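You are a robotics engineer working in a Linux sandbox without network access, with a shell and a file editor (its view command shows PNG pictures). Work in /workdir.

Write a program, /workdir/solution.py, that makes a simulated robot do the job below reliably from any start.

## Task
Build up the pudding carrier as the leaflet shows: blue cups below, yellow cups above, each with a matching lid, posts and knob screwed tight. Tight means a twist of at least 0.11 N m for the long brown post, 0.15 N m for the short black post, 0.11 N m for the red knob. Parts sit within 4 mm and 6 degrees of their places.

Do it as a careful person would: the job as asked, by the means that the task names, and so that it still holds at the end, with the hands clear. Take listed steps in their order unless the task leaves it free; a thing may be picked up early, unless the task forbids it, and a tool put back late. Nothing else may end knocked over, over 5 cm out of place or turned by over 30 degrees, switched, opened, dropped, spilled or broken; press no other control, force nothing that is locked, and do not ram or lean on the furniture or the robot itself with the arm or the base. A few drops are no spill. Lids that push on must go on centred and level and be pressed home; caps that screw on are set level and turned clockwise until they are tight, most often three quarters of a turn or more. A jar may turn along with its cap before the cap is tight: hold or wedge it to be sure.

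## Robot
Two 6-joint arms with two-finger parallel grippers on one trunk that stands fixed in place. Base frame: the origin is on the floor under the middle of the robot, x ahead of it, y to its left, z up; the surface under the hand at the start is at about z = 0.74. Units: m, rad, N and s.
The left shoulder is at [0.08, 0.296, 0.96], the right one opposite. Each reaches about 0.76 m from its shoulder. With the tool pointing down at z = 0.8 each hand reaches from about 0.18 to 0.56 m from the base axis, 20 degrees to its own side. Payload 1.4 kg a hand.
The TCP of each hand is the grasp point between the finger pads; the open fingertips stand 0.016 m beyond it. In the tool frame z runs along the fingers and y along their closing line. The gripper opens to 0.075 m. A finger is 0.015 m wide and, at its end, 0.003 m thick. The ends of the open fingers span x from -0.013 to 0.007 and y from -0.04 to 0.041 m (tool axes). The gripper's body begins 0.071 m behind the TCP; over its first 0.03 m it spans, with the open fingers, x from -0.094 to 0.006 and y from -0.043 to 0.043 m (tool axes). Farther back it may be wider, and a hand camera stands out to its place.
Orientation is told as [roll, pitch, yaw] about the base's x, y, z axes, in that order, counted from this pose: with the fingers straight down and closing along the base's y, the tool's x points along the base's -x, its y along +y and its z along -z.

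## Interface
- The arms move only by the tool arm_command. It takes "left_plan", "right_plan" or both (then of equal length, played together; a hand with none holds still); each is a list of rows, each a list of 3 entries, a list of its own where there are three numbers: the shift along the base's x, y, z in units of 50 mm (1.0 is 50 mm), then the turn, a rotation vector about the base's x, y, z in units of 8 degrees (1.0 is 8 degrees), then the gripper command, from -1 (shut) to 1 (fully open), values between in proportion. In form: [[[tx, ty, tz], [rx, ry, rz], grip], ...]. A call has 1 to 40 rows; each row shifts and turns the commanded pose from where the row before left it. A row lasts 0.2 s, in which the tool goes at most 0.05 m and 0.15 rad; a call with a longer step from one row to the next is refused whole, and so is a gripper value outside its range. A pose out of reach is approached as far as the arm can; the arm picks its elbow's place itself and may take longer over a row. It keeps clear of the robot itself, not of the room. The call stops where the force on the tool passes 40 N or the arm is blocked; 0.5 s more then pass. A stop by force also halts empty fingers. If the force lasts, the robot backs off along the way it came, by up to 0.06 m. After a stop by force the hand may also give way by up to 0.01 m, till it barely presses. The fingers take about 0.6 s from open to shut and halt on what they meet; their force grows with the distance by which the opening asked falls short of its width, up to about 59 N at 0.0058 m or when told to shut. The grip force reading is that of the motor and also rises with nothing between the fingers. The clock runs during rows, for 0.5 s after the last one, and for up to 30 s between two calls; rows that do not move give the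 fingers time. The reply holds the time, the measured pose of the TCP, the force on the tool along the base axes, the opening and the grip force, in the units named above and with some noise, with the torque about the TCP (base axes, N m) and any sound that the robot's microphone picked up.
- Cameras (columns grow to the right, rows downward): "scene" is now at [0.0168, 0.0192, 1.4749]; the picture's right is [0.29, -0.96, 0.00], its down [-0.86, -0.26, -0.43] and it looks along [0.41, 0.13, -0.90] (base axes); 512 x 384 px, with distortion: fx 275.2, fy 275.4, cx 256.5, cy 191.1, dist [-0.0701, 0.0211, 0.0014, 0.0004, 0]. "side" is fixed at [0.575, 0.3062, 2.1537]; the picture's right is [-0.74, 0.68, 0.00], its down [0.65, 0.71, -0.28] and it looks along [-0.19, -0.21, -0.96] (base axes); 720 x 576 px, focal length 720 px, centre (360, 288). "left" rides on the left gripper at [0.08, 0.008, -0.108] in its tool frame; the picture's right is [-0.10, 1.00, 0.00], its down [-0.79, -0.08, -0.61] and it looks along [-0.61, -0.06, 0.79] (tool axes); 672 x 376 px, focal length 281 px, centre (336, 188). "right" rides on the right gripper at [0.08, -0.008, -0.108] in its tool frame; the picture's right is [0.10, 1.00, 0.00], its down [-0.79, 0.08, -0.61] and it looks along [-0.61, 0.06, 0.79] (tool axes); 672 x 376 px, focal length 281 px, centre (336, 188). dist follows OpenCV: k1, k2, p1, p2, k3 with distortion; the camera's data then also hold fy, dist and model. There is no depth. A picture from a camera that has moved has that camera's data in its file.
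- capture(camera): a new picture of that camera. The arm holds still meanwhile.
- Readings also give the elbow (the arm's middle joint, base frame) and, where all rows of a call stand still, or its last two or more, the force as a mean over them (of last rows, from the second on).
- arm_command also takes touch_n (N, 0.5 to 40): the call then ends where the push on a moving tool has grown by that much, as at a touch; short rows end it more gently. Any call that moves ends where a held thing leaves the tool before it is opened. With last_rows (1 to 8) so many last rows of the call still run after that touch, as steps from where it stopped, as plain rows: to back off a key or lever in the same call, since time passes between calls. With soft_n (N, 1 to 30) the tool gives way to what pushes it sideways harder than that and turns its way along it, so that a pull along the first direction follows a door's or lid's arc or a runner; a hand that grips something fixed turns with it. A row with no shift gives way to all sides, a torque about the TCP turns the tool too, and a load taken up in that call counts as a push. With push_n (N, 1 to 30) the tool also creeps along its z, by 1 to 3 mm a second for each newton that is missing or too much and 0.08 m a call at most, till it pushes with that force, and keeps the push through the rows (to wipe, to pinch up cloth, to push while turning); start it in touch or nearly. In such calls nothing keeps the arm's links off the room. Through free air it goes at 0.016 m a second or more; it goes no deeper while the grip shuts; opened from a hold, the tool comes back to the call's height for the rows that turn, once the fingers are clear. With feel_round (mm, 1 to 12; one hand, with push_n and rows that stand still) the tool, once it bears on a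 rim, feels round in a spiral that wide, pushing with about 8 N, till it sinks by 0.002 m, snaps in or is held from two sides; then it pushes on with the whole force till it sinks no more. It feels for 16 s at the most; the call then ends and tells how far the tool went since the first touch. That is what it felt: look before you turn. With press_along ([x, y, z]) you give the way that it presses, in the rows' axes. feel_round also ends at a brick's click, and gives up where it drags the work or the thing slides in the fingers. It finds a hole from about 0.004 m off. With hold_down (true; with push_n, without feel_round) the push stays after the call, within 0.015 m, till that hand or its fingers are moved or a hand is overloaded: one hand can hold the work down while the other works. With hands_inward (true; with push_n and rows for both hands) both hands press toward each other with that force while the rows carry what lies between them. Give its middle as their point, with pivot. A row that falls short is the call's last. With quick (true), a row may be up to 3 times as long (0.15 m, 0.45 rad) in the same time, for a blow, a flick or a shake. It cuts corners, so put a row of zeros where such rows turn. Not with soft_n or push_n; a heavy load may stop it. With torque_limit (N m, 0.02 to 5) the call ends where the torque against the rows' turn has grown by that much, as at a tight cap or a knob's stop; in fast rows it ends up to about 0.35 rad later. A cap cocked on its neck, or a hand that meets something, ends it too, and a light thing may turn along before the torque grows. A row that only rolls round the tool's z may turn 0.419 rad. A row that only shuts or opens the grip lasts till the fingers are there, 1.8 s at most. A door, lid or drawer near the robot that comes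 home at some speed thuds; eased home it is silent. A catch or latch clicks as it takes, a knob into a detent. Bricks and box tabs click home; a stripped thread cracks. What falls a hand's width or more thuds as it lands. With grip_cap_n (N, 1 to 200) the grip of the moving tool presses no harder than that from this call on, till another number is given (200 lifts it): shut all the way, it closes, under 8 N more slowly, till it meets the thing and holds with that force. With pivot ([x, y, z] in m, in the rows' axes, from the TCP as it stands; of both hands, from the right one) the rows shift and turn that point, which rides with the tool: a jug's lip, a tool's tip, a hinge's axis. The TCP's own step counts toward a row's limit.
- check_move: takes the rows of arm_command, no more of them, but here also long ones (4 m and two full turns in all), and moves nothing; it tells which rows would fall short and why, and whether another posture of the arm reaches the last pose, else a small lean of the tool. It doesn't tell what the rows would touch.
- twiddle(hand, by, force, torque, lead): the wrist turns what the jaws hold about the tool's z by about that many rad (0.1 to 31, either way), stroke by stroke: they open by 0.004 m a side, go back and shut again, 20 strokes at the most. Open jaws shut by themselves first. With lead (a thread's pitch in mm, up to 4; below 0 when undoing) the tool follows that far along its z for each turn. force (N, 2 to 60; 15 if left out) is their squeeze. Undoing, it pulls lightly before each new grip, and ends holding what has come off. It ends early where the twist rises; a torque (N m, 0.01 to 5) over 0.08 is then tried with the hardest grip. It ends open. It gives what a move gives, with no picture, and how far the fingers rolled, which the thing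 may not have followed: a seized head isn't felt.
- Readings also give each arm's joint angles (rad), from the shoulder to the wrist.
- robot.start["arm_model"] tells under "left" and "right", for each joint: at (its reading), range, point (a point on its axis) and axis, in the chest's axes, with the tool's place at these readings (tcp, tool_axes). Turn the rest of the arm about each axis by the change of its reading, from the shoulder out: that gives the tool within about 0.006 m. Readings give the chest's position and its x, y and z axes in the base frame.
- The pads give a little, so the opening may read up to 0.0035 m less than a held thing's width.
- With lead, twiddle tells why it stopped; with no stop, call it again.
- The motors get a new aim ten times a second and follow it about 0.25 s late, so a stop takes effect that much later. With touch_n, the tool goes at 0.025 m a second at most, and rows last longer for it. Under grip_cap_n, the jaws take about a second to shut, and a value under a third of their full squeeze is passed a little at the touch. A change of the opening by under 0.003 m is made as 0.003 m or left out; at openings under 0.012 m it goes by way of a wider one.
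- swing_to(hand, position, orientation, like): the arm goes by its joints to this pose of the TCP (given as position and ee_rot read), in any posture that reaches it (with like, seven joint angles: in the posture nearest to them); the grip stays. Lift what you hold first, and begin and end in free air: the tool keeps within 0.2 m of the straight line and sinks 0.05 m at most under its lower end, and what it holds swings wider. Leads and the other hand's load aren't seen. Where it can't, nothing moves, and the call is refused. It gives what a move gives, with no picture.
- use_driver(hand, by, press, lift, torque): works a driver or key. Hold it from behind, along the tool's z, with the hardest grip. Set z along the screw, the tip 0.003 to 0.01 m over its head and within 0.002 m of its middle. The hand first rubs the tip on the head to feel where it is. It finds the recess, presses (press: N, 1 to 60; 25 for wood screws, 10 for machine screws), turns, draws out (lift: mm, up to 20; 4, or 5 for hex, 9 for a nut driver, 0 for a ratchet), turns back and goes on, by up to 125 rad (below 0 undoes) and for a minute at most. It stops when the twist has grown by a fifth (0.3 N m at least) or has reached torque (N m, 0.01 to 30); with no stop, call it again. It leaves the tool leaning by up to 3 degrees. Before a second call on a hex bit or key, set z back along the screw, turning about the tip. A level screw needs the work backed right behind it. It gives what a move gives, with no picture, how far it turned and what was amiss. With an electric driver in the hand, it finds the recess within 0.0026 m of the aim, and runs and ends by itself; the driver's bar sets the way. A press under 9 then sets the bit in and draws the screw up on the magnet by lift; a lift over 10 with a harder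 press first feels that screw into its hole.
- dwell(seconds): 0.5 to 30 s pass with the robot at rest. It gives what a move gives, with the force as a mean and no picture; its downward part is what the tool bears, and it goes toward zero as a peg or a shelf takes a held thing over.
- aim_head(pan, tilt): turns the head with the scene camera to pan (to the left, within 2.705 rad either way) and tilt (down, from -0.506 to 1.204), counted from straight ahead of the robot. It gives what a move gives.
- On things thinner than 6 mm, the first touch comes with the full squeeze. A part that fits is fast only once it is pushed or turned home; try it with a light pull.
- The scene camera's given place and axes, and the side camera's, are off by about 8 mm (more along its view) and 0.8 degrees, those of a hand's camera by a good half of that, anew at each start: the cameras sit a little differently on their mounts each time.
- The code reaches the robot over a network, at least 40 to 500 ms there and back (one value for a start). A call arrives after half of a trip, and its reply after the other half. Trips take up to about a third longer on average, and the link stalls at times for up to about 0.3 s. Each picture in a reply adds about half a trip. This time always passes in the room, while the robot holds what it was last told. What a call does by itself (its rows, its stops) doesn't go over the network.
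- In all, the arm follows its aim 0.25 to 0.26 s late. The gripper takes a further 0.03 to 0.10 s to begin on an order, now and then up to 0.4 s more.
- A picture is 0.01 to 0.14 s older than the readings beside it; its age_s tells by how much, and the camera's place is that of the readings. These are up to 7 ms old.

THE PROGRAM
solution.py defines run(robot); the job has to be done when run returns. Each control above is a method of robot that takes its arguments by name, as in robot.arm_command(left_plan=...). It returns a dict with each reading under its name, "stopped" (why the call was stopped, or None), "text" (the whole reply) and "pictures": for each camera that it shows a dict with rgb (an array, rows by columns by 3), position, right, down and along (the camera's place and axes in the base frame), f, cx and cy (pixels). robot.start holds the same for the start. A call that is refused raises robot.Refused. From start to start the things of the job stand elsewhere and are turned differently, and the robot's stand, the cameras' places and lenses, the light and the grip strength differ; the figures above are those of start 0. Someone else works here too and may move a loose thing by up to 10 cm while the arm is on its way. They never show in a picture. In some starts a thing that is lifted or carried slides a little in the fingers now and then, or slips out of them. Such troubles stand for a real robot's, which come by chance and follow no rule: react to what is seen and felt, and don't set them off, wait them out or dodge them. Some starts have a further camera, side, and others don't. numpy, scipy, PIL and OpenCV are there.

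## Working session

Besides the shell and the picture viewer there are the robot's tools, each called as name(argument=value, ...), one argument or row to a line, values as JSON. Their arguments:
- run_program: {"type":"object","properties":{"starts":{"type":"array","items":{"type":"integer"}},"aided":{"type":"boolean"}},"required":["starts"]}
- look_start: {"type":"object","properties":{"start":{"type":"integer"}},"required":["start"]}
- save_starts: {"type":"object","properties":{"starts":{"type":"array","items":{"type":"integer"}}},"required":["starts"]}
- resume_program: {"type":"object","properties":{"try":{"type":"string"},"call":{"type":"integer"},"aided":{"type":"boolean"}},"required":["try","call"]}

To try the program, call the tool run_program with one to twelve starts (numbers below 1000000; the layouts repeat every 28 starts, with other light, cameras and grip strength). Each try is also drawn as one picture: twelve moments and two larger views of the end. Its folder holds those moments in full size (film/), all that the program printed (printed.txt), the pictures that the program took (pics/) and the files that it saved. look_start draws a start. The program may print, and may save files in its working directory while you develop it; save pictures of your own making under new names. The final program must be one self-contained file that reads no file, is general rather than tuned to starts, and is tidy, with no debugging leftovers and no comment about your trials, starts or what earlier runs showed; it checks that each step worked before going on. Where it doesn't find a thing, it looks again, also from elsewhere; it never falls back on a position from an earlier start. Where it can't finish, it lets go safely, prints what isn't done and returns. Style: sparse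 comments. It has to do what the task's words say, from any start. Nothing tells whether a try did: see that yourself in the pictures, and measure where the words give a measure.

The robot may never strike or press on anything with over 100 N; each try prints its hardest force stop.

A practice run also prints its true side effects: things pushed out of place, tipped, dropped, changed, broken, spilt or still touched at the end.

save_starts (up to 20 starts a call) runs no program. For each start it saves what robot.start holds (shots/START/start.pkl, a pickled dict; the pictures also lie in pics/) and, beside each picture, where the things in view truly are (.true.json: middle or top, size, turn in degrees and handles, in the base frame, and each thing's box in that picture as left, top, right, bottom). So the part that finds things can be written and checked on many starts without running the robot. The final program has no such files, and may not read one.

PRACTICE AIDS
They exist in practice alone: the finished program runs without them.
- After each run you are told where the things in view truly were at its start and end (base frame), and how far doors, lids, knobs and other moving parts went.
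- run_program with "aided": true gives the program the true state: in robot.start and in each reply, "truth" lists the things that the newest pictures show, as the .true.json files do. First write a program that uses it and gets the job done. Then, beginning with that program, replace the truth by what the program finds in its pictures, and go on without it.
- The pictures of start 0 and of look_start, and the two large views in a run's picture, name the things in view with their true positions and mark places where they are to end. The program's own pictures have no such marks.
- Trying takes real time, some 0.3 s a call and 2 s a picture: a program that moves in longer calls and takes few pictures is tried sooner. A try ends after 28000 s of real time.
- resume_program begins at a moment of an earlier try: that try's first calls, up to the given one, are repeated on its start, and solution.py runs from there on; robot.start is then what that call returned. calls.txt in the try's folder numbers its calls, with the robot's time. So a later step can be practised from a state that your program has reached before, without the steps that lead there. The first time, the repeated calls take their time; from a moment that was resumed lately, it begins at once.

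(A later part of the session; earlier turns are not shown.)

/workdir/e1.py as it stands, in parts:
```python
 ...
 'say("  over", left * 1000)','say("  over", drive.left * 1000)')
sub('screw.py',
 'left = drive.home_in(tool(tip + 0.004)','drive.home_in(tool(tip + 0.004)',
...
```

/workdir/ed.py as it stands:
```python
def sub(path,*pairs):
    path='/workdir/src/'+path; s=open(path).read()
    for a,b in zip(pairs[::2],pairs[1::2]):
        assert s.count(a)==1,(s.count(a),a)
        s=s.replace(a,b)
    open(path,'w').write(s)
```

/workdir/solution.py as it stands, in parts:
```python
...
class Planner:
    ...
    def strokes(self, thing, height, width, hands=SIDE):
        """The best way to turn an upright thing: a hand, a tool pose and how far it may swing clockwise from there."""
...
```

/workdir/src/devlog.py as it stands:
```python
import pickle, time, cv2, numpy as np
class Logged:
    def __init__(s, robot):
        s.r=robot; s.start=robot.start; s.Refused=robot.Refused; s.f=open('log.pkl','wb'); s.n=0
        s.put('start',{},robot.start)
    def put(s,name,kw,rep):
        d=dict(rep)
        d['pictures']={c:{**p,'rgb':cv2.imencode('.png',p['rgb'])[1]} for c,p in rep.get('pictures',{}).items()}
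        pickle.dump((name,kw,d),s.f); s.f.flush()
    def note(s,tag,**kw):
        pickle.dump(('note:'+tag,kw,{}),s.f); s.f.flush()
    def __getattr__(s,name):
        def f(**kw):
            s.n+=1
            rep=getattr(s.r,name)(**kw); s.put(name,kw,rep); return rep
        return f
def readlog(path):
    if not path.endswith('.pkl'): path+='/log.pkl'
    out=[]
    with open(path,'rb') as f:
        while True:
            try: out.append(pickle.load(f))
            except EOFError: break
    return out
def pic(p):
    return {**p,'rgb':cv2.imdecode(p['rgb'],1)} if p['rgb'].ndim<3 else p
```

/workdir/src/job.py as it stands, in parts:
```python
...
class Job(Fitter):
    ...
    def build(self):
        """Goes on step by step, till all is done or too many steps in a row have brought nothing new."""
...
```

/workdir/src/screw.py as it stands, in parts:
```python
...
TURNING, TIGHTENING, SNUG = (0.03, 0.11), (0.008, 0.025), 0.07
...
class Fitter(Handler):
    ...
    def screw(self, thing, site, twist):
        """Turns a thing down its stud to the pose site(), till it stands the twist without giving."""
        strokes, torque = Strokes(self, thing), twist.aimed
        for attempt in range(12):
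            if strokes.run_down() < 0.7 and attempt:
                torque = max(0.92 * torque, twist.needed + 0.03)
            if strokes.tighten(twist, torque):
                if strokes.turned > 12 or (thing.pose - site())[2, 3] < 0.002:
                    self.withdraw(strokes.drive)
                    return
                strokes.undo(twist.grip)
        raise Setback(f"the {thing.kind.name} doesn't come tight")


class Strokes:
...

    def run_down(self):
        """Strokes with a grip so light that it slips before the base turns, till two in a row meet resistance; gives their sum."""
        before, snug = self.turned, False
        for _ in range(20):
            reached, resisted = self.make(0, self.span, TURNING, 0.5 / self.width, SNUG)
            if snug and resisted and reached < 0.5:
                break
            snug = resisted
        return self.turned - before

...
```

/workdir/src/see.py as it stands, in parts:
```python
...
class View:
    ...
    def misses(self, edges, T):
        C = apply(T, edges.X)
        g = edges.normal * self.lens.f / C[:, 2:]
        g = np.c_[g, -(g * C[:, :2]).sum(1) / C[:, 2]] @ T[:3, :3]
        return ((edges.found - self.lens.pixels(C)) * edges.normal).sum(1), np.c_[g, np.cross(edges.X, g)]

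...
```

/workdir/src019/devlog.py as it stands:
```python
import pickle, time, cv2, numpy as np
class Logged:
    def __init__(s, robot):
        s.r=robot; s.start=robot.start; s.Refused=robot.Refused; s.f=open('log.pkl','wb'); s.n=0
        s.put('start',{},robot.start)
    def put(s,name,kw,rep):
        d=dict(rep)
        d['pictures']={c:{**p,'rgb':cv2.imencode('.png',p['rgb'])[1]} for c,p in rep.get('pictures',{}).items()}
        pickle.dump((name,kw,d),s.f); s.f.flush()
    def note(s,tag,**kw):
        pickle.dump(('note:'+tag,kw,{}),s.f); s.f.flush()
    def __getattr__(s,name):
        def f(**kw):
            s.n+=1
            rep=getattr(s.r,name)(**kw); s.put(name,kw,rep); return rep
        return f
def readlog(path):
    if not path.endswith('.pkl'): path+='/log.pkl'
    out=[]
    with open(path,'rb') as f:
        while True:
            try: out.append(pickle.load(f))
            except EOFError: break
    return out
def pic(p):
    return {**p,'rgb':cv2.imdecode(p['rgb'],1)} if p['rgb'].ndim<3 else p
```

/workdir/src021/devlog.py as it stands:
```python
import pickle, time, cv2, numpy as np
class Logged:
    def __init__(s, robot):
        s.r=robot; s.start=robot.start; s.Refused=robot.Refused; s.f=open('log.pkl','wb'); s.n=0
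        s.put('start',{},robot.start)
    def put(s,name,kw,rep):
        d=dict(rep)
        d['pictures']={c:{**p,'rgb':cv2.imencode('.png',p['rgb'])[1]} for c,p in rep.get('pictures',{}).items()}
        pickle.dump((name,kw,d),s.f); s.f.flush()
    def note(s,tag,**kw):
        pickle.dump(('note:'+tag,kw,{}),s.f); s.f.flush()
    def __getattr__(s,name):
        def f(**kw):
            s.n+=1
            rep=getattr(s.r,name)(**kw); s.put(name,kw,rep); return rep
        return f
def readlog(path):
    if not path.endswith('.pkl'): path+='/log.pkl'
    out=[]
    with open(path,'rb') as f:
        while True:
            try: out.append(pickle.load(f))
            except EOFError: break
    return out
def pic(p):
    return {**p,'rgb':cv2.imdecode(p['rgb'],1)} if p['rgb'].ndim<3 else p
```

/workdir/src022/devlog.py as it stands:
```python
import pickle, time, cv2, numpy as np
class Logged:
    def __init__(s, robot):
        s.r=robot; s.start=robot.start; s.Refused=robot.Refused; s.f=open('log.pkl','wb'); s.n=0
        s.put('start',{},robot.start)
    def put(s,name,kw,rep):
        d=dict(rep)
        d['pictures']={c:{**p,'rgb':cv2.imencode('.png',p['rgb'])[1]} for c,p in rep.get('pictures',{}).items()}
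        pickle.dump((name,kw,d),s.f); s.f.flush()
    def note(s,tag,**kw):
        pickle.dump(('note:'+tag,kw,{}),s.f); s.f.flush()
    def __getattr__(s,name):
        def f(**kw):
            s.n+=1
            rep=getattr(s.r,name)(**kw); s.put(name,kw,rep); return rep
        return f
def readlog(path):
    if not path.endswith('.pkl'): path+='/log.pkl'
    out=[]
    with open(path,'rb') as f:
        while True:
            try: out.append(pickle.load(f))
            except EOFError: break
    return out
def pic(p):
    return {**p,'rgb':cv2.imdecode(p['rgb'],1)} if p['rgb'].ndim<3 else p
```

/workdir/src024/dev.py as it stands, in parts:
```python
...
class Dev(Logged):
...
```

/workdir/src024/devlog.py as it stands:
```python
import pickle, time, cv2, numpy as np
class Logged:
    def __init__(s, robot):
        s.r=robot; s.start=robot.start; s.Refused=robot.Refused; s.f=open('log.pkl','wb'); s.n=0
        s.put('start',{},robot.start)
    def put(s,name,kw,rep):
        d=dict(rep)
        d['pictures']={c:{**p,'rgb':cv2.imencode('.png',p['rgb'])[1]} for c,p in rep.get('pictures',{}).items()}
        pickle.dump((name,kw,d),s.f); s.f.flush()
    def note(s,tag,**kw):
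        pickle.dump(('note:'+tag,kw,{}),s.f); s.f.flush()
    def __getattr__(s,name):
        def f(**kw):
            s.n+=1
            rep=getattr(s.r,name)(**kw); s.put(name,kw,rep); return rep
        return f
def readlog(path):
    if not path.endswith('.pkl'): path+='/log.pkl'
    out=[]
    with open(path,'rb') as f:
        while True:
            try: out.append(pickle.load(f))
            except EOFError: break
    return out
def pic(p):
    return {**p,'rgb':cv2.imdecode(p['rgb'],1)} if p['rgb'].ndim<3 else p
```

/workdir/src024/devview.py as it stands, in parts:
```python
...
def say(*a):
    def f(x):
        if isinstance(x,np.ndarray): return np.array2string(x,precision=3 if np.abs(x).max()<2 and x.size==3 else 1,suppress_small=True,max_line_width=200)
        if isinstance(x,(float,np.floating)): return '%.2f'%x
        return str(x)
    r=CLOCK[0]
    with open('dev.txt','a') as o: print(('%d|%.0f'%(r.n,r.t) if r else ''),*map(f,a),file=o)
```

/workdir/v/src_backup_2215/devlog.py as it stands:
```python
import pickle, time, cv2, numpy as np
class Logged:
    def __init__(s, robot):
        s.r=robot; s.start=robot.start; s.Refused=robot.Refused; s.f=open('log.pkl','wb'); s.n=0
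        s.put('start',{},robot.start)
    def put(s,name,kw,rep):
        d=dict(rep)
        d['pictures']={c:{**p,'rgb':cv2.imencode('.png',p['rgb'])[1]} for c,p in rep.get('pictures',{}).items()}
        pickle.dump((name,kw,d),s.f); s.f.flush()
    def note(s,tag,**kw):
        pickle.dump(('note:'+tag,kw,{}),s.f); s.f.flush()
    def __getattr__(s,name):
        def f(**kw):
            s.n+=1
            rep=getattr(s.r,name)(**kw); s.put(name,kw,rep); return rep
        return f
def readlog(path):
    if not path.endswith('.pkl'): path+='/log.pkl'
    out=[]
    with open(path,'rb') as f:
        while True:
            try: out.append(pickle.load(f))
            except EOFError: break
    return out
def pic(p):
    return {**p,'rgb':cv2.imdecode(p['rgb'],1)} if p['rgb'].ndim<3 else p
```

```bash
cd /workdir && for r in runs/023_* runs/024_*; do echo "$r $(grep -m1 'screw long' $r/dev.txt | cut -d' ' -f4-)"; awk '/screw long/{f=1} /screw short/{f=0} f&&/stroke 0.[02]/{sub(/.*base /,""); printf "%s; ",$0} END{print ""}' $r/dev.txt | sed 's/  */ /g' | cut -c1-330; done
```

```text
runs/023_start10 post left 150.00 0.00
[1.4 2.1] 0.1; [0.4 1.5] -0.0; [0.6 2. ] -0.1; [0.4 1.7] -0.1; [0.7 2. ] -0.1; [0.7 2.4] -0.2; [0.5 2.4] -0.3; [1. 3.2] -1.0; [1.2 4. ] -1.6; [1.3 4.2] -1.7; [1.1 4. ] -1.7; [0.8 3.6] -1.4; [0.4 2.8] -1.5; [0.7 3.1] -1.4; 
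runs/023_start2 post left 125.00 35.00
[-0.2 -1. ] -0.0; [-0.2 -0.7] -0.2; [-0.1 -0.4] -0.3; [-0.5 -0.9] -0.3; [-0.4 -0.9] -0.2; [ 0. -0.2] -0.2; [-0.2 -0.3] -0.2; [-0.3 -0.1] -0.3; [-0.8 -0.3] -0.3; [-0.7 -0.3] -0.3; [-0.9 -0.3] -0.3; [-0.7 0.1] -0.3; [-0.8 0.4] 0.1; [-0.5 0.9] 0.3; [-0.6 1.2] 0.2; [-0.4 1.1] 0.4; 
runs/024_start11 post left 150.00 5.00
[ 0.9 -0.4] -0.1; [ 0.5 -0.5] -0.2; [ 0.8 -0.5] -0.2; [1.2 0.2] -0.1; [ 0.5 -0.6] -0.3; [ 0.9 -0.2] -0.2; [ 0.6 -0.2] -0.2; [0.9 0.1] -0.2; [1.1 0.3] -0.2; [0.8 0.1] -0.1; [ 0.4 -0.6] -0.2; [ 0.1 -0.4] -0.5; [ 0.4 -0.1] -0.4; [ 0.2 -0.3] -0.5; 
runs/024_start12 post right 150.00 0.00
[0.5 2.4] -0.0; [0.5 2.1] -0.0; [0.7 1.9] -0.1; [0.8 2.1] -0.1; [0.5 2.1] -0.0; [0.7 2.3] -0.1; [1. 2.2] -0.3; [0.7 2.2] -0.2; [1. 2.3] -0.2; [0.1 2.9] -1.8; [0.3 3.2] -1.8; [0.1 3.2] -1.6; [0.2 3.3] -1.4; [0.2 3.2] -1.5; 
runs/024_start13 post right 145.00 30.00
[ 1. -0.1] -0.4; [0.9 0. ] -0.3; [0.6 0. ] -0.2; [ 0.6 -0. ] -0.3; [ 0.6 -0.1] -0.3; [0.5 0.1] -0.4; [0.3 0.8] -0.3; [0.3 0.2] -0.2; [0.2 0.2] -0.2; [0.1 0.5] -0.2; [0. 0.8] -0.1; [-0.2 0.7] 0.0; [-1.1 2.4] 0.1; [-0.7 2.1] 0.3; 
runs/024_start15 post left 150.00 0.00
[1.2 0.5] 0.0; [0.9 0.7] 0.1; [1.4 0.9] 0.1; [1.6 1. ] -0.1; [1.9 1.7] -0.2; [1.6 1.4] -0.4; [1.9 1.7] -0.4; [1.8 1.9] -0.3; [1.8 2. ] -0.4; [1.9 1.8] -0.4; [2. 2.1] -0.4; [1.5 1.7] -0.5; [1.2 0.8] -0.6; [1.3 0.9] -0.5; 
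runs/024_start16 post right 150.00 5.00
[-1.6 1.1] 0.3; [-1.2 0.3] 0.2; [-1.1 1. ] 0.3; [-1.2 1. ] 0.2; [-0.9 0.4] 0.1; [-1.1 0.9] 0.3; [-1.3 0.8] 0.2; [-1.5 1. ] 0.3; [-1.2 1.2] 0.3; [-0.9 0.7] 0.3; [-1. 0.6] 0.2; [-1.3 0.4] 1.1; [-0.5 -0.5] 1.2; [-1. 0.2] 1.8; 
runs/024_start17 post left 150.00 0.00
[0. 0.1] 0.0; [-0.1 -0.5] 0.1; [-0. -0.1] 0.0; [-0.2 -0.3] -0.1; [-0.2 -0.5] -0.1; [0.2 0. ] -0.3; [ 0.1 -0.1] -0.3; [-0. 0.1] -0.3; [0.7 0.5] -0.8; [0.5 0.5] -1.0; [0.9 0.8] -0.9; [0.7 0.4] -0.9; [0.6 0.3] -1.0; [ 0.2 -0.4] -1.1; [ 0.6 -0.2] -1.0; 
runs/024_start3 post right 150.00 15.00
[0.7 1.2] -0.3; [1.3 0.4] -0.4; [1.2 0.9] -0.3; [1. 1.3] -0.2; [1.2 0.6] -0.3; [1. 0.6] -0.3; [0.9 1. ] -0.3; [0.7 2. ] -0.1; [1. 0.8] -0.3; [0.8 1.2] -0.3; [0.8 1. ] -0.3; [0.5 1.9] -0.2; 
runs/024_start4 post right 150.00 5.00
[0.4 2.2] 120.3; [0.9 1.8] 120.1; [0.9 1.9] 120.1; [0.8 2.2] 120.2; [0.5 2.3] 120.1; [0.8 2.3] 120.1; [0.4 2.5] 120.1; [0.7 1.8] 120.0; [0.6 2.2] 119.9; [0.3 2. ] 120.0; [1.2 1.4] 119.9; [1. 1.6] 120.0; [1.2 0.8] 119.9; [1.2 0.7] 119.9; 
runs/024_start6 post left 150.00 10.00
[-0.9 1.2] -0.9; [-5. 4.5] -6.3; [-8.1 6.5] -9.4; [-8.6 8.5] -10.0; [-8.6 11.5] -13.3; [-8.8 12. ] -13.5; [-8.7 12.4] -13.5; [-9.4 12.9] -15.2; [-9.7 13.8] -15.4; [-9.9 13.7] -15.4; [-10.6 13.9] -15.9; [-10.6 14. ] -16.0; 
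runs/024_start7 post left 150.00 5.00
[-0.1 1.2] -0.2; [-0.5 1.3] -0.3; [-0. 1.] -0.5; [-0.2 1.6] -0.5; [-0.1 1.9] -0.5; [-0.3 1.8] -0.6; [-0. 2.2] -0.5; [-0.3 2.1] -0.6; [-0.1 2.3] -0.5; [-0.1 2.6] -0.7; [-0.6 2. ] -1.0; 
runs/024_start8 post right 150.00 5.00
[ 2.1 -0.5] 0.3; [ 2. -0.5] 0.3; [ 2.2 -0.6] 0.2; [ 2.1 -0.4] 0.2; [ 2.3 -0.7] 0.1; [1.9 0.2] 0.3; [ 2. -0.1] 0.2; [ 2.3 -0.6] 0.2; [ 2.2 -0.5] 0.1; [ 1.9 -0.1] 0.4; [ 2.1 -0.4] 0.3; [ 1.9 -0.6] 0.2; [ 2.3 -1.2] 0.3; [ 1.9 -1. ] 0.5; 
runs/024_start9 post right 150.00 0.00
[-0.3 0.2] -0.5; [0. 0.4] -0.4; [-0.1 0.2] -0.6; [-0.4 0.4] -0.5; [0.1 0.4] -0.6; [-0.1 0.2] -0.6; [ 0.2 -0.5] -0.7; [-0.1 -0. ] -0.7; [-0.1 0.2] -0.8; [-0.4 0.5] -0.8; [-0.4 0.5] -0.7; [-0.3 0.1] -0.8; [0. 0.] -0.6; [ 0.3 -0.4] -0.5; [ 0.5 -0.2] -0.3; 
```

```bash
cd /workdir && for r in 024_start6 024_start7; do awk '/screw long/{f=1} /probe/{f=0} f' runs/$r/dev.txt | head -14 | cut -c1-150; done; cat > t_st.py <<'EOF'
import sys; sys.path.insert(0,'src')
from devlog import *; from kin import *
np.set_printoptions(suppress=True,linewidth=200,precision=1)
for run in sys.argv[1:]:
    L=readlog('runs/'+run); n=0; print(run); k=0; misses=[]
    for name,kw,rep in L:
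        if name=='note:aim':
            misses.append(np.where(kw['moved'],kw['miss'],np.nan))
        if name.startswith('note'): continue
        if name=='arm_command' and kw.get('torque_limit')==0.07 and k<6:
            h='left' if 'left_plan' in kw else 'right'; k+=1
            print(n,h,len(kw[h+'_plan']),'F',np.array(rep[h+'_force']),'T',np.array(rep[h+'_torque'])*1000,'grip',rep[h+'_grip_force'],'p',np.array(rep[h+'_position'])*1000, [ (np.array(t['centre'])*1000) for t in last if 'long' in t['name']])
        if rep.get('truth'): last=rep['truth']
        n+=1
    print('  rms miss',np.sqrt(np.nanmean(np.array(misses)**2,0))*1000)
EOF
python t_st.py 024_start6 024_start7 024_start8 023_start10
```

```text
120|288 screw long post left 150.00 10.00
131|316   stroke 0.07 149.9  150 None Tz 0.00 F 16 [81, -90, 1, -82] z 16.1 base [-0.9  1.2] -0.9
140|339   stroke 0.07 149.5  299 None Tz 0.01 F 18 [-69, -90, 1, -82] z 15.7 base [-5.   4.5] -6.3
148|360   stroke 0.07 149.4  449 None Tz 0.04 F 16 [142, -90, 1, -82] z 15.3 base [-8.1  6.5] -9.4
155|382   stroke 0.07 149.2  598 None Tz 0.04 F 16 [-7, -90, 1, -82] z 14.9 base [-8.6  8.5] -10.0
162|405   stroke 0.07 149.7  748 None Tz 0.07 F 16 [-157, -90, 1, -82] z 14.4 base [-8.6 11.5] -13.3
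169|427   stroke 0.07 149.3  897 None Tz 0.06 F 17 [54, -90, 1, -82] z 14.1 base [-8.8 12. ] -13.5
176|440   stroke 0.07  24.1  921 trip Tz -0.03 F 16 [29, -90, 1, -82] z 13.7 base [-8.7 12.4] -13.5
184|458   stroke 0.07 149.5 1071 None Tz 0.05 F 17 [-119, -90, 1, -82] z 13.5 base [-9.4 12.9] -15.2
192|479   stroke 0.07 149.6 1220 None Tz 0.07 F 16 [91, -90, 1, -82] z 13.2 base [-9.7 13.8] -15.4
201|502   stroke 0.07 149.8 1370 None Tz 0.10 F 17 [-59, -90, 1, -82] z 12.7 base [-9.9 13.7] -15.4
210|520   stroke 0.07  65.6 1435 trip Tz -0.10 F 17 [-124, -90, 1, -82] z 12.3 base [-10.6  13.9] -15.9
218|532   stroke 0.07   7.4 1443 trip Tz -0.01 F 17 [-132, -90, 1, -82] z 12.2 base [-10.6  14. ] -16.0
103|222 screw long post left 150.00 5.00
114|251   stroke 0.07 149.6  150 None Tz 0.07 F 16 [95, 96, 5, -80] z 15.5 base [-0.1  1.2] -0.2
123|273   stroke 0.07 149.3  299 None Tz 0.08 F 17 [-54, 96, 5, -80] z 15.3 base [-0.5  1.3] -0.3
131|293   stroke 0.07 149.3  448 None Tz 0.07 F 17 [159, 96, 5, -80] z 15.0 base [-0.  1.] -0.5
137|311   stroke 0.07 149.2  597 None Tz 0.05 F 17 [10, 96, 5, -80] z 14.5 base [-0.2  1.6] -0.5
146|333   stroke 0.07 149.6  747 None Tz 0.07 F 17 [-138, 96, 5, -80] z 14.0 base [-0.1  1.9] -0.5
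152|352   stroke 0.07 149.4  896 None Tz 0.07 F 17 [73, 96, 5, -80] z 13.6 base [-0.3  1.8] -0.6
160|372   stroke 0.07 149.5 1046 None Tz 0.08 F 17 [-76, 96, 5, -80] z 13.2 base [-0.   2.2] -0.5
169|394   stroke 0.07 149.2 1195 None Tz 0.05 F 17 [136, 96, 5, -80] z 12.8 base [-0.3  2.1] -0.6
178|414   stroke 0.07 124.1 1319 trip Tz -0.03 F 17 [11, 96, 5, -80] z 12.5 base [-0.1  2.3] -0.5
187|433   stroke 0.07 112.7 1432 trip Tz -0.05 F 17 [-98, 96, 5, -80] z 12.1 base [-0.1  2.6] -0.7
195|444   stroke 0.07   3.8 1436 trip Tz -0.13 F 17 [-100, 96, 5, -80] z 11.9 base [-0.6  2. ] -1.0
024_start6
129 left 26 F [-8.3  4.4 -1.8] T [ 30. -90.   0.] grip 16.0 p [477.9  55.4 836.1] [array([479.,  50., 823.])]
138 left 26 F [-0.1  0.5 -1.9] T [  20. -150.   10.] grip 17.6 p [476.4  59.7 838.9] [array([478.,  51., 823.])]
146 left 26 F [-0.3  1.   0. ] T [  80. -290.   40.] grip 16.4 p [475.3  63.6 838.7] [array([477.,  57., 822.])]
153 left 26 F [ 1.3 -0.5 -0.2] T [ -20. -190.   40.] grip 16.4 p [475.6  65.2 837.1] [array([476.,  60., 822.])]
160 left 26 F [-9.8  6.5 -2.9] T [ -40. -200.   70.] grip 16.4 p [475.7  66.9 837.6] [array([476.,  60., 821.])]
167 left 26 F [ 3.5 -1.7  1.9] T [ 30. -20.  60.] grip 16.9 p [476.1  68.  837.1] [array([477.,  63., 821.])]
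  rms miss [ 3.   6.5 10.3  8.2  3.9  4.5]
024_start7
112 left 26 F [10.8 -5.8 -0.6] T [ 90. 120.  70.] grip 16.5 p [479.2  47.6 835.8] [array([479.,  50., 823.])]
121 left 26 F [ 8.7 -5.7 -0.1] T [70. 80. 80.] grip 17.1 p [478.8  48.2 837.3] [array([479.,  50., 823.])]
129 left 26 F [ 7.3 -4.2  2.4] T [10. 60. 70.] grip 17.2 p [478.9  47.2 844.7] [array([479.,  51., 822.])]
135 left 26 F [ 0.6 -0.4  0.3] T [-40. -10.  50.] grip 17.1 p [478.9  48.6 838.7] [array([479.,  51., 822.])]
144 left 26 F [-4.9  3.   0.4] T [ 10. -70.  70.] grip 17.2 p [478.5  47.9 837.5] [array([479.,  51., 821.])]
150 left 26 F [-8.   4.4 -0.6] T [ 10. -70.  70.] grip 17.4 p [478.2  48.9 835.9] [array([479.,  51., 821.])]
  rms miss [ 3.2  6.4 10.1  7.4  3.9  4. ]
024_start8
145 right 26 F [ 2.7  1.7 -1.8] T [30. 10. 80.] grip 17.1 p [479.7 -99.1 834.8] [array([ 479., -100.,  823.])]
152 right 26 F [-0.1 -0.5  0.4] T [ 170. -190.   90.] grip 17.1 p [480.1 -99.5 836. ] [array([ 479., -100.,  823.])]
158 right 26 F [4.1 2.9 0.6] T [ 30. -80.  60.] grip 17.7 p [479.2 -98.6 835.7] [array([ 479., -100.,  822.])]
165 right 26 F [4.2 0.6 0. ] T [-50.  70.  40.] grip 16.8 p [479.7 -99.5 835. ] [array([ 479., -100.,  822.])]
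173 right 26 F [ 3.6  1.2 -0.6] T [30.  0. 90.] grip 16.6 p [479.9 -99.2 836.5] [array([ 479., -100.,  821.])]
181 right 26 F [4.7 2.1 0.8] T [-60. 100.  80.] grip 16.4 p [479.5 -99.2 834.5] [array([ 479., -100.,  821.])]
  rms miss [ 3.6  7.  10.1  7.5  3.6  4.4]
023_start10
156 left 26 F [ 6.7 -6.2  0.3] T [ 20. -40.  30.] grip 18.6 p [374.3  -9.5 835.8] [array([379.,   1., 823.])]
163 left 26 F [ 2.9 -3.2  0.3] T [-10.   0.  50.] grip 18.0 p [374.8  -9.5 838.3] [array([379.,   1., 823.])]
170 left 26 F [-0.6  1.2  0. ] T [  0. -20.  50.] grip 16.8 p [374.  -10.3 837.2] [array([379.,   1., 822.])]
177 left 26 F [ 1.5 -2.   0.2] T [ 70. -70.  80.] grip 17.7 p [373.6 -11.  836.7] [array([379.,   1., 822.])]
186 left 26 F [ 2.8 -3.2  0.3] T [ 20. -10.  30.] grip 17.3 p [374.9  -9.3 837.5] [array([379.,   1., 821.])]
193 left 26 F [ 3.9 -4.3  0.5] T [ 70. -20.   0.] grip 17.7 p [374.5  -9.4 836.5] [array([379.,   1., 821.])]
  rms miss [3.9 6.2 7.7 6.9 3.5 5.2]
```

```bash
cd /workdir && cat > e4.py <<'EOF'
from ed import sub
sub('screw.py','if strokes.run_down() < 0.7 and attempt:','if strokes.run_down(twist.push / 2) < 0.7 and attempt:',
'def run_down(self):','def run_down(self, push):',
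'TURNING, 0.5 / self.width, SNUG)','TURNING, 0.5 / self.width, SNUG, push)')
EOF
python e4.py
cat > stub.py <<'EOF'
import sys; sys.path.insert(0,'/workdir/src')
import job
from dev import *
def run(robot):
    try: job.run(Dev(robot))
    except Exception: say(traceback.format_exc()); print(traceback.format_exc())
EOF
cat > stub_post.py <<'EOF'
import sys; sys.path.insert(0,'/workdir/src')
import job
from dev import *
step=job.Job.step
job.Job.step=lambda s: not s.places[0].done and step(s)
job.Job.look_ahead=lambda s,p: None
job.Job.finish=lambda s: None
def run(robot):
    try: job.run(Dev(robot))
    except Exception: say(traceback.format_exc()); print(traceback.format_exc())
EOF
cp stub_post.py solution.py
```

```text
(no output)
```

run_program(
  starts=[6,102,103,110,109,106,10,12],
  aided=true,
)

```text
start 6: the program ran to its end; ended at 464 s after 236 calls; force stops 0; side effects: none; picture: runs/026_start6/film.png
truly, at the start (base frame, m): upper tier middle [0.519, -0.185, 0.764], turned -90.0 degrees; blue pudding cup middle [0.347, 0.245, 0.775], turned 7.0 degrees; blue cup lid middle [0.474, 0.394, 0.767], turned 158.0 degrees; blue pudding cup middle [0.585, 0.332, 0.775], turned 155.0 degrees; blue cup lid middle [0.499, 0.278, 0.767], turned -95.0 degrees; blue pudding cup middle [0.328, -0.159, 0.775], turned -178.0 degrees; blue cup lid middle [0.372, -0.289, 0.767], turned 47.0 degrees; yellow pudding cup middle [0.659, 0.111, 0.767], turned 104.0 degrees; yellow cup lid middle [0.376, 0.324, 0.767], turned -14.0 degrees; yellow pudding cup middle [0.568, 0.426, 0.775], turned 114.0 degrees; yellow cup lid middle [0.351, 0.425, 0.767], turned 7.0 degrees; yellow pudding cup middle [0.459, 0.2, 0.775], turned -90.0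 degrees; yellow cup lid middle [0.469, -0.325, 0.767], turned 162.0 degrees; long brown post middle [0.272, 0.179, 0.757], turned 132.0 degrees; short black post middle [0.598, -0.038, 0.766], turned -118.0 degrees; red knob middle [0.356, 0.121, 0.767], turned -82.0 degrees
truly, at the end (base frame, m): upper tier middle [0.519, -0.185, 0.764], turned -90.0 degrees; blue pudding cup middle [0.347, 0.245, 0.775], turned 7.0 degrees; blue cup lid middle [0.474, 0.394, 0.767], turned 158.0 degrees; blue pudding cup middle [0.585, 0.332, 0.775], turned 155.0 degrees; blue cup lid middle [0.499, 0.278, 0.767], turned -95.0 degrees; blue pudding cup middle [0.328, -0.159, 0.775], turned -178.0 degrees; blue cup lid middle [0.372, -0.289, 0.767], turned 47.0 degrees; yellow pudding cup middle [0.659, 0.111, 0.767], turned 104.0 degrees; yellow cup lid middle [0.376, 0.324, 0.767], turned -14.0 degrees; yellow pudding cup middle [0.568, 0.426, 0.775], turned 114.0 degrees; yellow cup lid middle [0.351, 0.425, 0.767], turned 7.0 degrees; yellow pudding cup middle [0.459, 0.2, 0.775], turned -90.0 degrees; yellow cup lid middle [0.469, -0.325, 0.767], turned 162.0 degrees; long brown post middle [0.479, 0.05, 0.819], turned -39.0 degrees; short black post middle [0.675, -0.069, 0.752], turned -28.0 degrees; red knob middle [0.356, 0.121, 0.767], turned -82.0 degrees

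start 102: the program ran to its end; ended at 371 s after 223 calls; force stops 0; side effects: none; picture: runs/026_start102/film.png
truly, at the start (base frame, m): upper tier middle [0.519, -0.185, 0.764], turned -90.0 degrees; blue pudding cup middle [0.636, 0.125, 0.769], turned 171.0 degrees; blue cup lid middle [0.444, 0.417, 0.767], turned -175.0 degrees; blue pudding cup middle [0.638, 0.388, 0.768], turned -100.0 degrees; blue cup lid middle [0.446, 0.283, 0.767], turned 42.0 degrees; blue pudding cup middle [0.379, -0.114, 0.775], turned 6.0 degrees; blue cup lid middle [0.488, -0.321, 0.767], turned 160.0 degrees; yellow pudding cup middle [0.538, 0.327, 0.775], turned -60.0 degrees; yellow cup lid middle [0.313, 0.276, 0.767], turned 20.0 degrees; yellow pudding cup middle [0.552, 0.448, 0.769], turned -8.0 degrees; yellow cup lid middle [0.357, 0.395, 0.767], turned 95.0 degrees; yellow pudding cup middle [0.459, 0.2, 0.775], turned -90.0 degrees; yellow cup lid middle [0.379, -0.283, 0.767], turned 141.0 degrees; long brown post middle [0.332, 0.119, 0.767], turned 22.0 degrees; short black post middle [0.353, -0.188, 0.766], turned 29.0 degrees; red knob middle [0.339, -0.01, 0.767], turned -90.0 degrees
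truly, at the end (base frame, m): upper tier middle [0.519, -0.185, 0.764], turned -90.0 degrees; blue pudding cup middle [0.637, 0.125, 0.769], turned 170.0 degrees; blue cup lid middle [0.444, 0.417, 0.767], turned -175.0 degrees; blue pudding cup middle [0.638, 0.388, 0.768], turned -100.0 degrees; blue cup lid middle [0.446, 0.283, 0.767], turned 42.0 degrees; blue pudding cup middle [0.379, -0.114, 0.775], turned 6.0 degrees; blue cup lid middle [0.488, -0.321, 0.767], turned 160.0 degrees; yellow pudding cup middle [0.538, 0.327, 0.775], turned -60.0 degrees; yellow cup lid middle [0.313, 0.276, 0.767], turned 20.0 degrees; yellow pudding cup middle [0.552, 0.449, 0.768], turned -8.0 degrees; yellow cup lid middle [0.357, 0.395, 0.767], turned 95.0 degrees; yellow pudding cup middle [0.459, 0.2, 0.775], turned -90.0 degrees; yellow cup lid middle [0.379, -0.283, 0.767], turned 141.0 degrees; long brown post middle [0.479, 0.051, 0.819], turned 132.0 degrees; short black post middle [0.353, -0.188, 0.766], turned 29.0 degrees; red knob middle [0.339, -0.01, 0.767], turned -90.0 degrees

start 103: the program ran to its end; ended at 450 s after 222 calls; force stops 0; side effects: none; picture: runs/026_start103/film.png
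truly, at the start (base frame, m): upper tier middle [0.525, -0.361, 0.764], turned -67.0 degrees; blue pudding cup middle [0.559, 0.1, 0.775], turned -90.0 degrees; blue cup lid middle [0.526, 0.299, 0.767], turned -29.0 degrees; blue pudding cup middle [0.431, 0.191, 0.775], turned -149.0 degrees; blue cup lid middle [0.325, 0.102, 0.767], turned -17.0 degrees; blue pudding cup middle [0.359, -0.2, 0.775], turned -90.0 degrees; blue cup lid middle [0.363, -0.276, 0.767], turned 4.0 degrees; yellow pudding cup middle [0.659, 0.206, 0.767], turned -96.0 degrees; yellow cup lid middle [0.325, 0.235, 0.767], turned 50.0 degrees; yellow pudding cup middle [0.611, 0.316, 0.775], turned -101.0 degrees; yellow cup lid middle [0.357, 0.341, 0.762], turned 58.0 degrees; yellow pudding cup middle [0.332, 0.013, 0.775], turned -178.0 degrees; yellow cup lid middle [0.317, -0.354, 0.767], turned 170.0 degrees; long brown post middle [0.345, -0.101, 0.767], turned 98.0 degrees; short black post middle [0.47, 0.108, 0.766], turned 93.0 degrees; red knob middle [0.278, -0.171, 0.756], turned -80.0 degrees
truly, at the end (base frame, m): upper tier middle [0.525, -0.361, 0.764], turned -67.0 degrees; blue pudding cup middle [0.559, 0.1, 0.775], turned -90.0 degrees; blue cup lid middle [0.526, 0.299, 0.767], turned -29.0 degrees; blue pudding cup middle [0.431, 0.191, 0.775], turned -149.0 degrees; blue cup lid middle [0.325, 0.102, 0.767], turned -17.0 degrees; blue pudding cup middle [0.359, -0.2, 0.775], turned -90.0 degrees; blue cup lid middle [0.363, -0.276, 0.767], turned 4.0 degrees; yellow pudding cup middle [0.659, 0.206, 0.767], turned -96.0 degrees; yellow cup lid middle [0.325, 0.235, 0.767], turned 50.0 degrees; yellow pudding cup middle [0.611, 0.316, 0.775], turned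 -101.0 degrees; yellow cup lid middle [0.357, 0.343, 0.762], turned 58.0 degrees; yellow pudding cup middle [0.332, 0.013, 0.775], turned -178.0 degrees; yellow cup lid middle [0.317, -0.354, 0.767], turned 170.0 degrees; long brown post middle [0.479, -0.05, 0.819], turned -154.0 degrees; short black post middle [0.475, 0.108, 0.766], turned 8.0 degrees; red knob middle [0.278, -0.171, 0.756], turned -80.0 degrees

start 110: the program ran to its end; ended at 406 s after 203 calls; force stops 0; side effects: none; picture: runs/026_start110/film.png
truly, at the start (base frame, m): upper tier middle [0.515, -0.168, 0.764], turned -170.0 degrees; blue pudding cup middle [0.531, 0.198, 0.775], turned -45.0 degrees; blue cup lid middle [0.487, 0.416, 0.767], turned -110.0 degrees; blue pudding cup middle [0.504, 0.322, 0.775], turned -153.0 degrees; blue cup lid middle [0.419, 0.196, 0.767], turned -135.0 degrees; blue pudding cup middle [0.323, -0.347, 0.769], turned -29.0 degrees; blue cup lid middle [0.303, -0.15, 0.767], turned -6.0 degrees; yellow pudding cup middle [0.606, 0.287, 0.775], turned -15.0 degrees; yellow cup lid middle [0.316, 0.302, 0.767], turned -43.0 degrees; yellow pudding cup middle [0.595, 0.397, 0.775], turned 128.0 degrees; yellow cup lid middle [0.356, 0.392, 0.767], turned 122.0 degrees; yellow pudding cup middle [0.636, 0.093, 0.769], turned -100.0 degrees; yellow cup lid middle [0.469, -0.34, 0.762], turned 37.0 degrees; long brown post middle [0.341, -0.058, 0.767], turned 35.0 degrees; short black post middle [0.287, 0.118, 0.759], turned -139.0 degrees; red knob middle [0.319, 0.048, 0.767], turned 122.0 degrees
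truly, at the end (base frame, m): upper tier middle [0.515, -0.168, 0.764], turned -170.0 degrees; blue pudding cup middle [0.531, 0.198, 0.775], turned -45.0 degrees; blue cup lid middle [0.487, 0.416, 0.767], turned -110.0 degrees; blue pudding cup middle [0.504, 0.322, 0.775], turned -153.0 degrees; blue cup lid middle [0.419, 0.196, 0.767], turned -135.0 degrees; blue pudding cup middle [0.323, -0.347, 0.769], turned -31.0 degrees; blue cup lid middle [0.303, -0.15, 0.767], turned -6.0 degrees; yellow pudding cup middle [0.606, 0.287, 0.775], turned -15.0 degrees; yellow cup lid middle [0.316, 0.302, 0.767], turned -43.0 degrees; yellow pudding cup middle [0.595, 0.397, 0.775], turned 128.0 degrees; yellow cup lid middle [0.356, 0.392, 0.767], turned 122.0 degrees; yellow pudding cup middle [0.637, 0.093, 0.769], turned -100.0 degrees; yellow cup lid middle [0.469, -0.341, 0.762], turned 38.0 degrees; long brown post middle [0.479, 0.05, 0.819], turned -112.0 degrees; short black post middle [0.286, 0.118, 0.759], turned -145.0 degrees; red knob middle [0.319, 0.048, 0.767], turned 122.0 degrees

start 109: the program ran to its end; ended at 410 s after 217 calls; force stops 0; side effects: none; picture: runs/026_start109/film.png
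truly, at the start (base frame, m): upper tier middle [0.427, -0.218, 0.764], turned -116.0 degrees; blue pudding cup middle [0.508, 0.141, 0.775], turned -172.0 degrees; blue cup lid middle [0.337, 0.352, 0.767], turned -105.0 degrees; blue pudding cup middle [0.561, 0.006, 0.767], turned 92.0 degrees; blue cup lid middle [0.259, 0.15, 0.767], turned -90.0 degrees; blue pudding cup middle [0.24, -0.397, 0.769], turned -127.0 degrees; blue cup lid middle [0.259, -0.237, 0.767], turned -90.0 degrees; yellow pudding cup middle [0.503, 0.221, 0.775], turned 179.0 degrees; yellow cup lid middle [0.259, 0.237, 0.767], turned -90.0 degrees; yellow pudding cup middle [0.466, 0.351, 0.775], turned -58.0 degrees; yellow cup lid middle [0.238, 0.365, 0.767], turned 76.0 degrees; yellow pudding cup middle [0.181, -0.132, 0.769], turned -2.0 degrees; yellow cup lid middle [0.368, -0.391, 0.762], turned -11.0 degrees; long brown post middle [0.235, 0.085, 0.767], turned -90.0 degrees; short black post middle [0.239, 0.0, 0.792], turned -90.0 degrees; red knob middle [0.202, -0.049, 0.767], turned -105.0 degrees
truly, at the end (base frame, m): upper tier middle [0.427, -0.218, 0.764], turned -116.0 degrees; blue pudding cup middle [0.508, 0.141, 0.775], turned -172.0 degrees; blue cup lid middle [0.337, 0.352, 0.767], turned -105.0 degrees; blue pudding cup middle [0.561, 0.006, 0.767], turned 92.0 degrees; blue cup lid middle [0.259, 0.15, 0.767], turned -90.0 degrees; blue pudding cup middle [0.24, -0.397, 0.769], turned -127.0 degrees; blue cup lid middle [0.259, -0.237, 0.767], turned -90.0 degrees; yellow pudding cup middle [0.503, 0.221, 0.775], turned 179.0 degrees; yellow cup lid middle [0.259, 0.237, 0.767], turned -90.0 degrees; yellow pudding cup middle [0.466, 0.351, 0.775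], turned -58.0 degrees; yellow cup lid middle [0.238, 0.365, 0.767], turned 76.0 degrees; yellow pudding cup middle [0.18, -0.132, 0.768], turned -2.0 degrees; yellow cup lid middle [0.368, -0.392, 0.762], turned -10.0 degrees; long brown post middle [0.379, 0.0, 0.819], turned -149.0 degrees; short black post middle [0.239, 0.0, 0.792], turned -90.0 degrees; red knob middle [0.202, -0.049, 0.767], turned -105.0 degrees

start 106: the program ran to its end; ended at 684 s after 401 calls; force stops 0; side effects: none; picture: runs/026_start106/film.png
truly, at the start (base frame, m): upper tier middle [0.569, -0.335, 0.764], turned -90.0 degrees; blue pudding cup middle [0.567, 0.058, 0.775], turned 54.0 degrees; blue cup lid middle [0.495, 0.221, 0.767], turned 119.0 degrees; blue pudding cup middle [0.384, -0.071, 0.775], turned 57.0 degrees; blue cup lid middle [0.424, 0.044, 0.767], turned 125.0 degrees; blue pudding cup middle [0.409, -0.25, 0.775], turned -90.0 degrees; blue cup lid middle [0.375, -0.411, 0.767], turned 29.0 degrees; yellow pudding cup middle [0.609, 0.137, 0.775], turned -90.0 degrees; yellow cup lid middle [0.393, 0.187, 0.767], turned -34.0 degrees; yellow pudding cup middle [0.685, 0.232, 0.769], turned 76.0 degrees; yellow cup lid middle [0.386, 0.291, 0.762], turned -81.0 degrees; yellow pudding cup middle [0.71, -0.047, 0.767], turned -92.0 degrees; yellow cup lid middle [0.412, -0.492, 0.762], turned 82.0 degrees; long brown post middle [0.457, -0.315, 0.767], turned -11.0 degrees; short black post middle [0.495, 0.024, 0.766], turned -30.0 degrees; red knob middle [0.4, -0.185, 0.767], turned 137.0 degrees
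truly, at the end (base frame, m): upper tier middle [0.569, -0.335, 0.764], turned -90.0 degrees; blue pudding cup middle [0.567, 0.058, 0.775], turned 54.0 degrees; blue cup lid middle [0.495, 0.221, 0.767], turned 119.0 degrees; blue pudding cup middle [0.384, -0.071, 0.775], turned 57.0 degrees; blue cup lid middle [0.424, 0.044, 0.767], turned 125.0 degrees; blue pudding cup middle [0.409, -0.25, 0.775], turned -90.0 degrees; blue cup lid middle [0.375, -0.411, 0.767], turned 29.0 degrees; yellow pudding cup middle [0.609, 0.137, 0.775], turned -90.0 degrees; yellow cup lid middle [0.393, 0.187, 0.767], turned -34.0 degrees; yellow pudding cup middle [0.686, 0.232, 0.769], turned 77.0 degrees; yellow cup lid middle [0.386, 0.292, 0.762], turned -80.0 degrees; yellow pudding cup middle [0.71, -0.047, 0.767], turned -92.0 degrees; yellow cup lid middle [0.412, -0.494, 0.761], turned 82.0 degrees; long brown post middle [0.528, -0.1, 0.819], turned -71.0 degrees; short black post middle [0.495, 0.024, 0.766], turned -30.0 degrees; red knob middle [0.4, -0.185, 0.767], turned 137.0 degrees

start 10: the program ran to its end; ended at 405 s after 239 calls; force stops 0; side effects: none; picture: runs/026_start10/film.png
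truly, at the start (base frame, m): upper tier middle [0.421, -0.29, 0.764], turned -179.0 degrees; blue pudding cup middle [0.492, 0.151, 0.775], turned 103.0 degrees; blue cup lid middle [0.413, 0.353, 0.767], turned -92.0 degrees; blue pudding cup middle [0.316, 0.339, 0.775], turned -39.0 degrees; blue cup lid middle [0.363, 0.228, 0.767], turned -98.0 degrees; blue pudding cup middle [0.284, -0.14, 0.775], turned 50.0 degrees; blue cup lid middle [0.259, -0.237, 0.767], turned -90.0 degrees; yellow pudding cup middle [0.254, 0.137, 0.775], turned -106.0 degrees; yellow cup lid middle [0.204, 0.023, 0.767], turned -139.0 degrees; yellow pudding cup middle [0.507, 0.368, 0.775], turned -116.0 degrees; yellow cup lid middle [0.188, 0.332, 0.762], turned 83.0 degrees; yellow pudding cup middle [0.359, 0.15, 0.775], turned -90.0 degrees; yellow cup lid middle [0.242, -0.365, 0.767], turned 174.0 degrees; long brown post middle [0.402, -0.126, 0.767], turned 22.0 degrees; short black post middle [0.214, -0.052, 0.766], turned 151.0 degrees; red knob middle [0.177, -0.152, 0.756], turned 113.0 degrees
truly, at the end (base frame, m): upper tier middle [0.421, -0.29, 0.764], turned -179.0 degrees; blue pudding cup middle [0.492, 0.151, 0.775], turned 103.0 degrees; blue cup lid middle [0.413, 0.353, 0.767], turned -92.0 degrees; blue pudding cup middle [0.316, 0.339, 0.775], turned -39.0 degrees; blue cup lid middle [0.363, 0.228, 0.767], turned -98.0 degrees; blue pudding cup middle [0.284, -0.14, 0.775], turned 50.0 degrees; blue cup lid middle [0.259, -0.237, 0.767], turned -90.0 degrees; yellow pudding cup middle [0.254, 0.137, 0.775], turned -106.0 degrees; yellow cup lid middle [0.204, 0.023, 0.767], turned -139.0 degrees; yellow pudding cup middle [0.507, 0.368, 0.775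], turned -116.0 degrees; yellow cup lid middle [0.187, 0.332, 0.762], turned 82.0 degrees; yellow pudding cup middle [0.359, 0.15, 0.775], turned -90.0 degrees; yellow cup lid middle [0.242, -0.365, 0.767], turned 174.0 degrees; long brown post middle [0.379, 0.001, 0.819], turned -161.0 degrees; short black post middle [0.21, -0.058, 0.766], turned -127.0 degrees; red knob middle [0.177, -0.152, 0.756], turned 113.0 degrees

start 12: the program ran to its end; ended at 523 s after 254 calls; force stops 0; side effects: none; picture: runs/026_start12/film.png
truly, at the start (base frame, m): upper tier middle [0.449, -0.395, 0.764], turned 90.0 degrees; blue pudding cup middle [0.505, -0.255, 0.775], turned -164.0 degrees; blue cup lid middle [0.433, 0.239, 0.767], turned -121.0 degrees; blue pudding cup middle [0.409, 0.137, 0.775], turned -90.0 degrees; blue cup lid middle [0.257, -0.023, 0.767], turned 13.0 degrees; blue pudding cup middle [0.269, -0.251, 0.775], turned -164.0 degrees; blue cup lid middle [0.309, -0.337, 0.767], turned -90.0 degrees; yellow pudding cup middle [0.527, 0.164, 0.775], turned 39.0 degrees; yellow cup lid middle [0.289, 0.143, 0.767], turned -79.0 degrees; yellow pudding cup middle [0.539, 0.273, 0.775], turned -104.0 degrees; yellow cup lid middle [0.305, 0.279, 0.767], turned 148.0 degrees; yellow pudding cup middle [0.409, 0.05, 0.775], turned -90.0 degrees; yellow cup lid middle [0.309, -0.424, 0.767], turned -90.0 degrees; long brown post middle [0.563, -0.098, 0.766], turned -123.0 degrees; short black post middle [0.257, -0.431, 0.766], turned 13.0 degrees; red knob middle [0.298, -0.095, 0.767], turned 45.0 degrees
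truly, at the end (base frame, m): upper tier middle [0.449, -0.395, 0.764], turned 90.0 degrees; blue pudding cup middle [0.505, -0.255, 0.775], turned -164.0 degrees; blue cup lid middle [0.433, 0.239, 0.767], turned -121.0 degrees; blue pudding cup middle [0.409, 0.137, 0.775], turned -90.0 degrees; blue cup lid middle [0.257, -0.023, 0.767], turned 13.0 degrees; blue pudding cup middle [0.269, -0.251, 0.775], turned -164.0 degrees; blue cup lid middle [0.309, -0.337, 0.767], turned -90.0 degrees; yellow pudding cup middle [0.527, 0.164, 0.775], turned 39.0 degrees; yellow cup lid middle [0.289, 0.143, 0.767], turned -79.0 degrees; yellow pudding cup middle [0.539, 0.273, 0.775], turned -104.0 degrees; yellow cup lid middle [0.305, 0.279, 0.767], turned 148.0 degrees; yellow pudding cup middle [0.409, 0.05, 0.775], turned -90.0 degrees; yellow cup lid middle [0.309, -0.424, 0.767], turned -90.0 degrees; long brown post middle [0.429, -0.101, 0.819], turned -126.0 degrees; short black post middle [0.259, -0.432, 0.766], turned 4.0 degrees; red knob middle [0.298, -0.095, 0.767], turned 45.0 degrees
```

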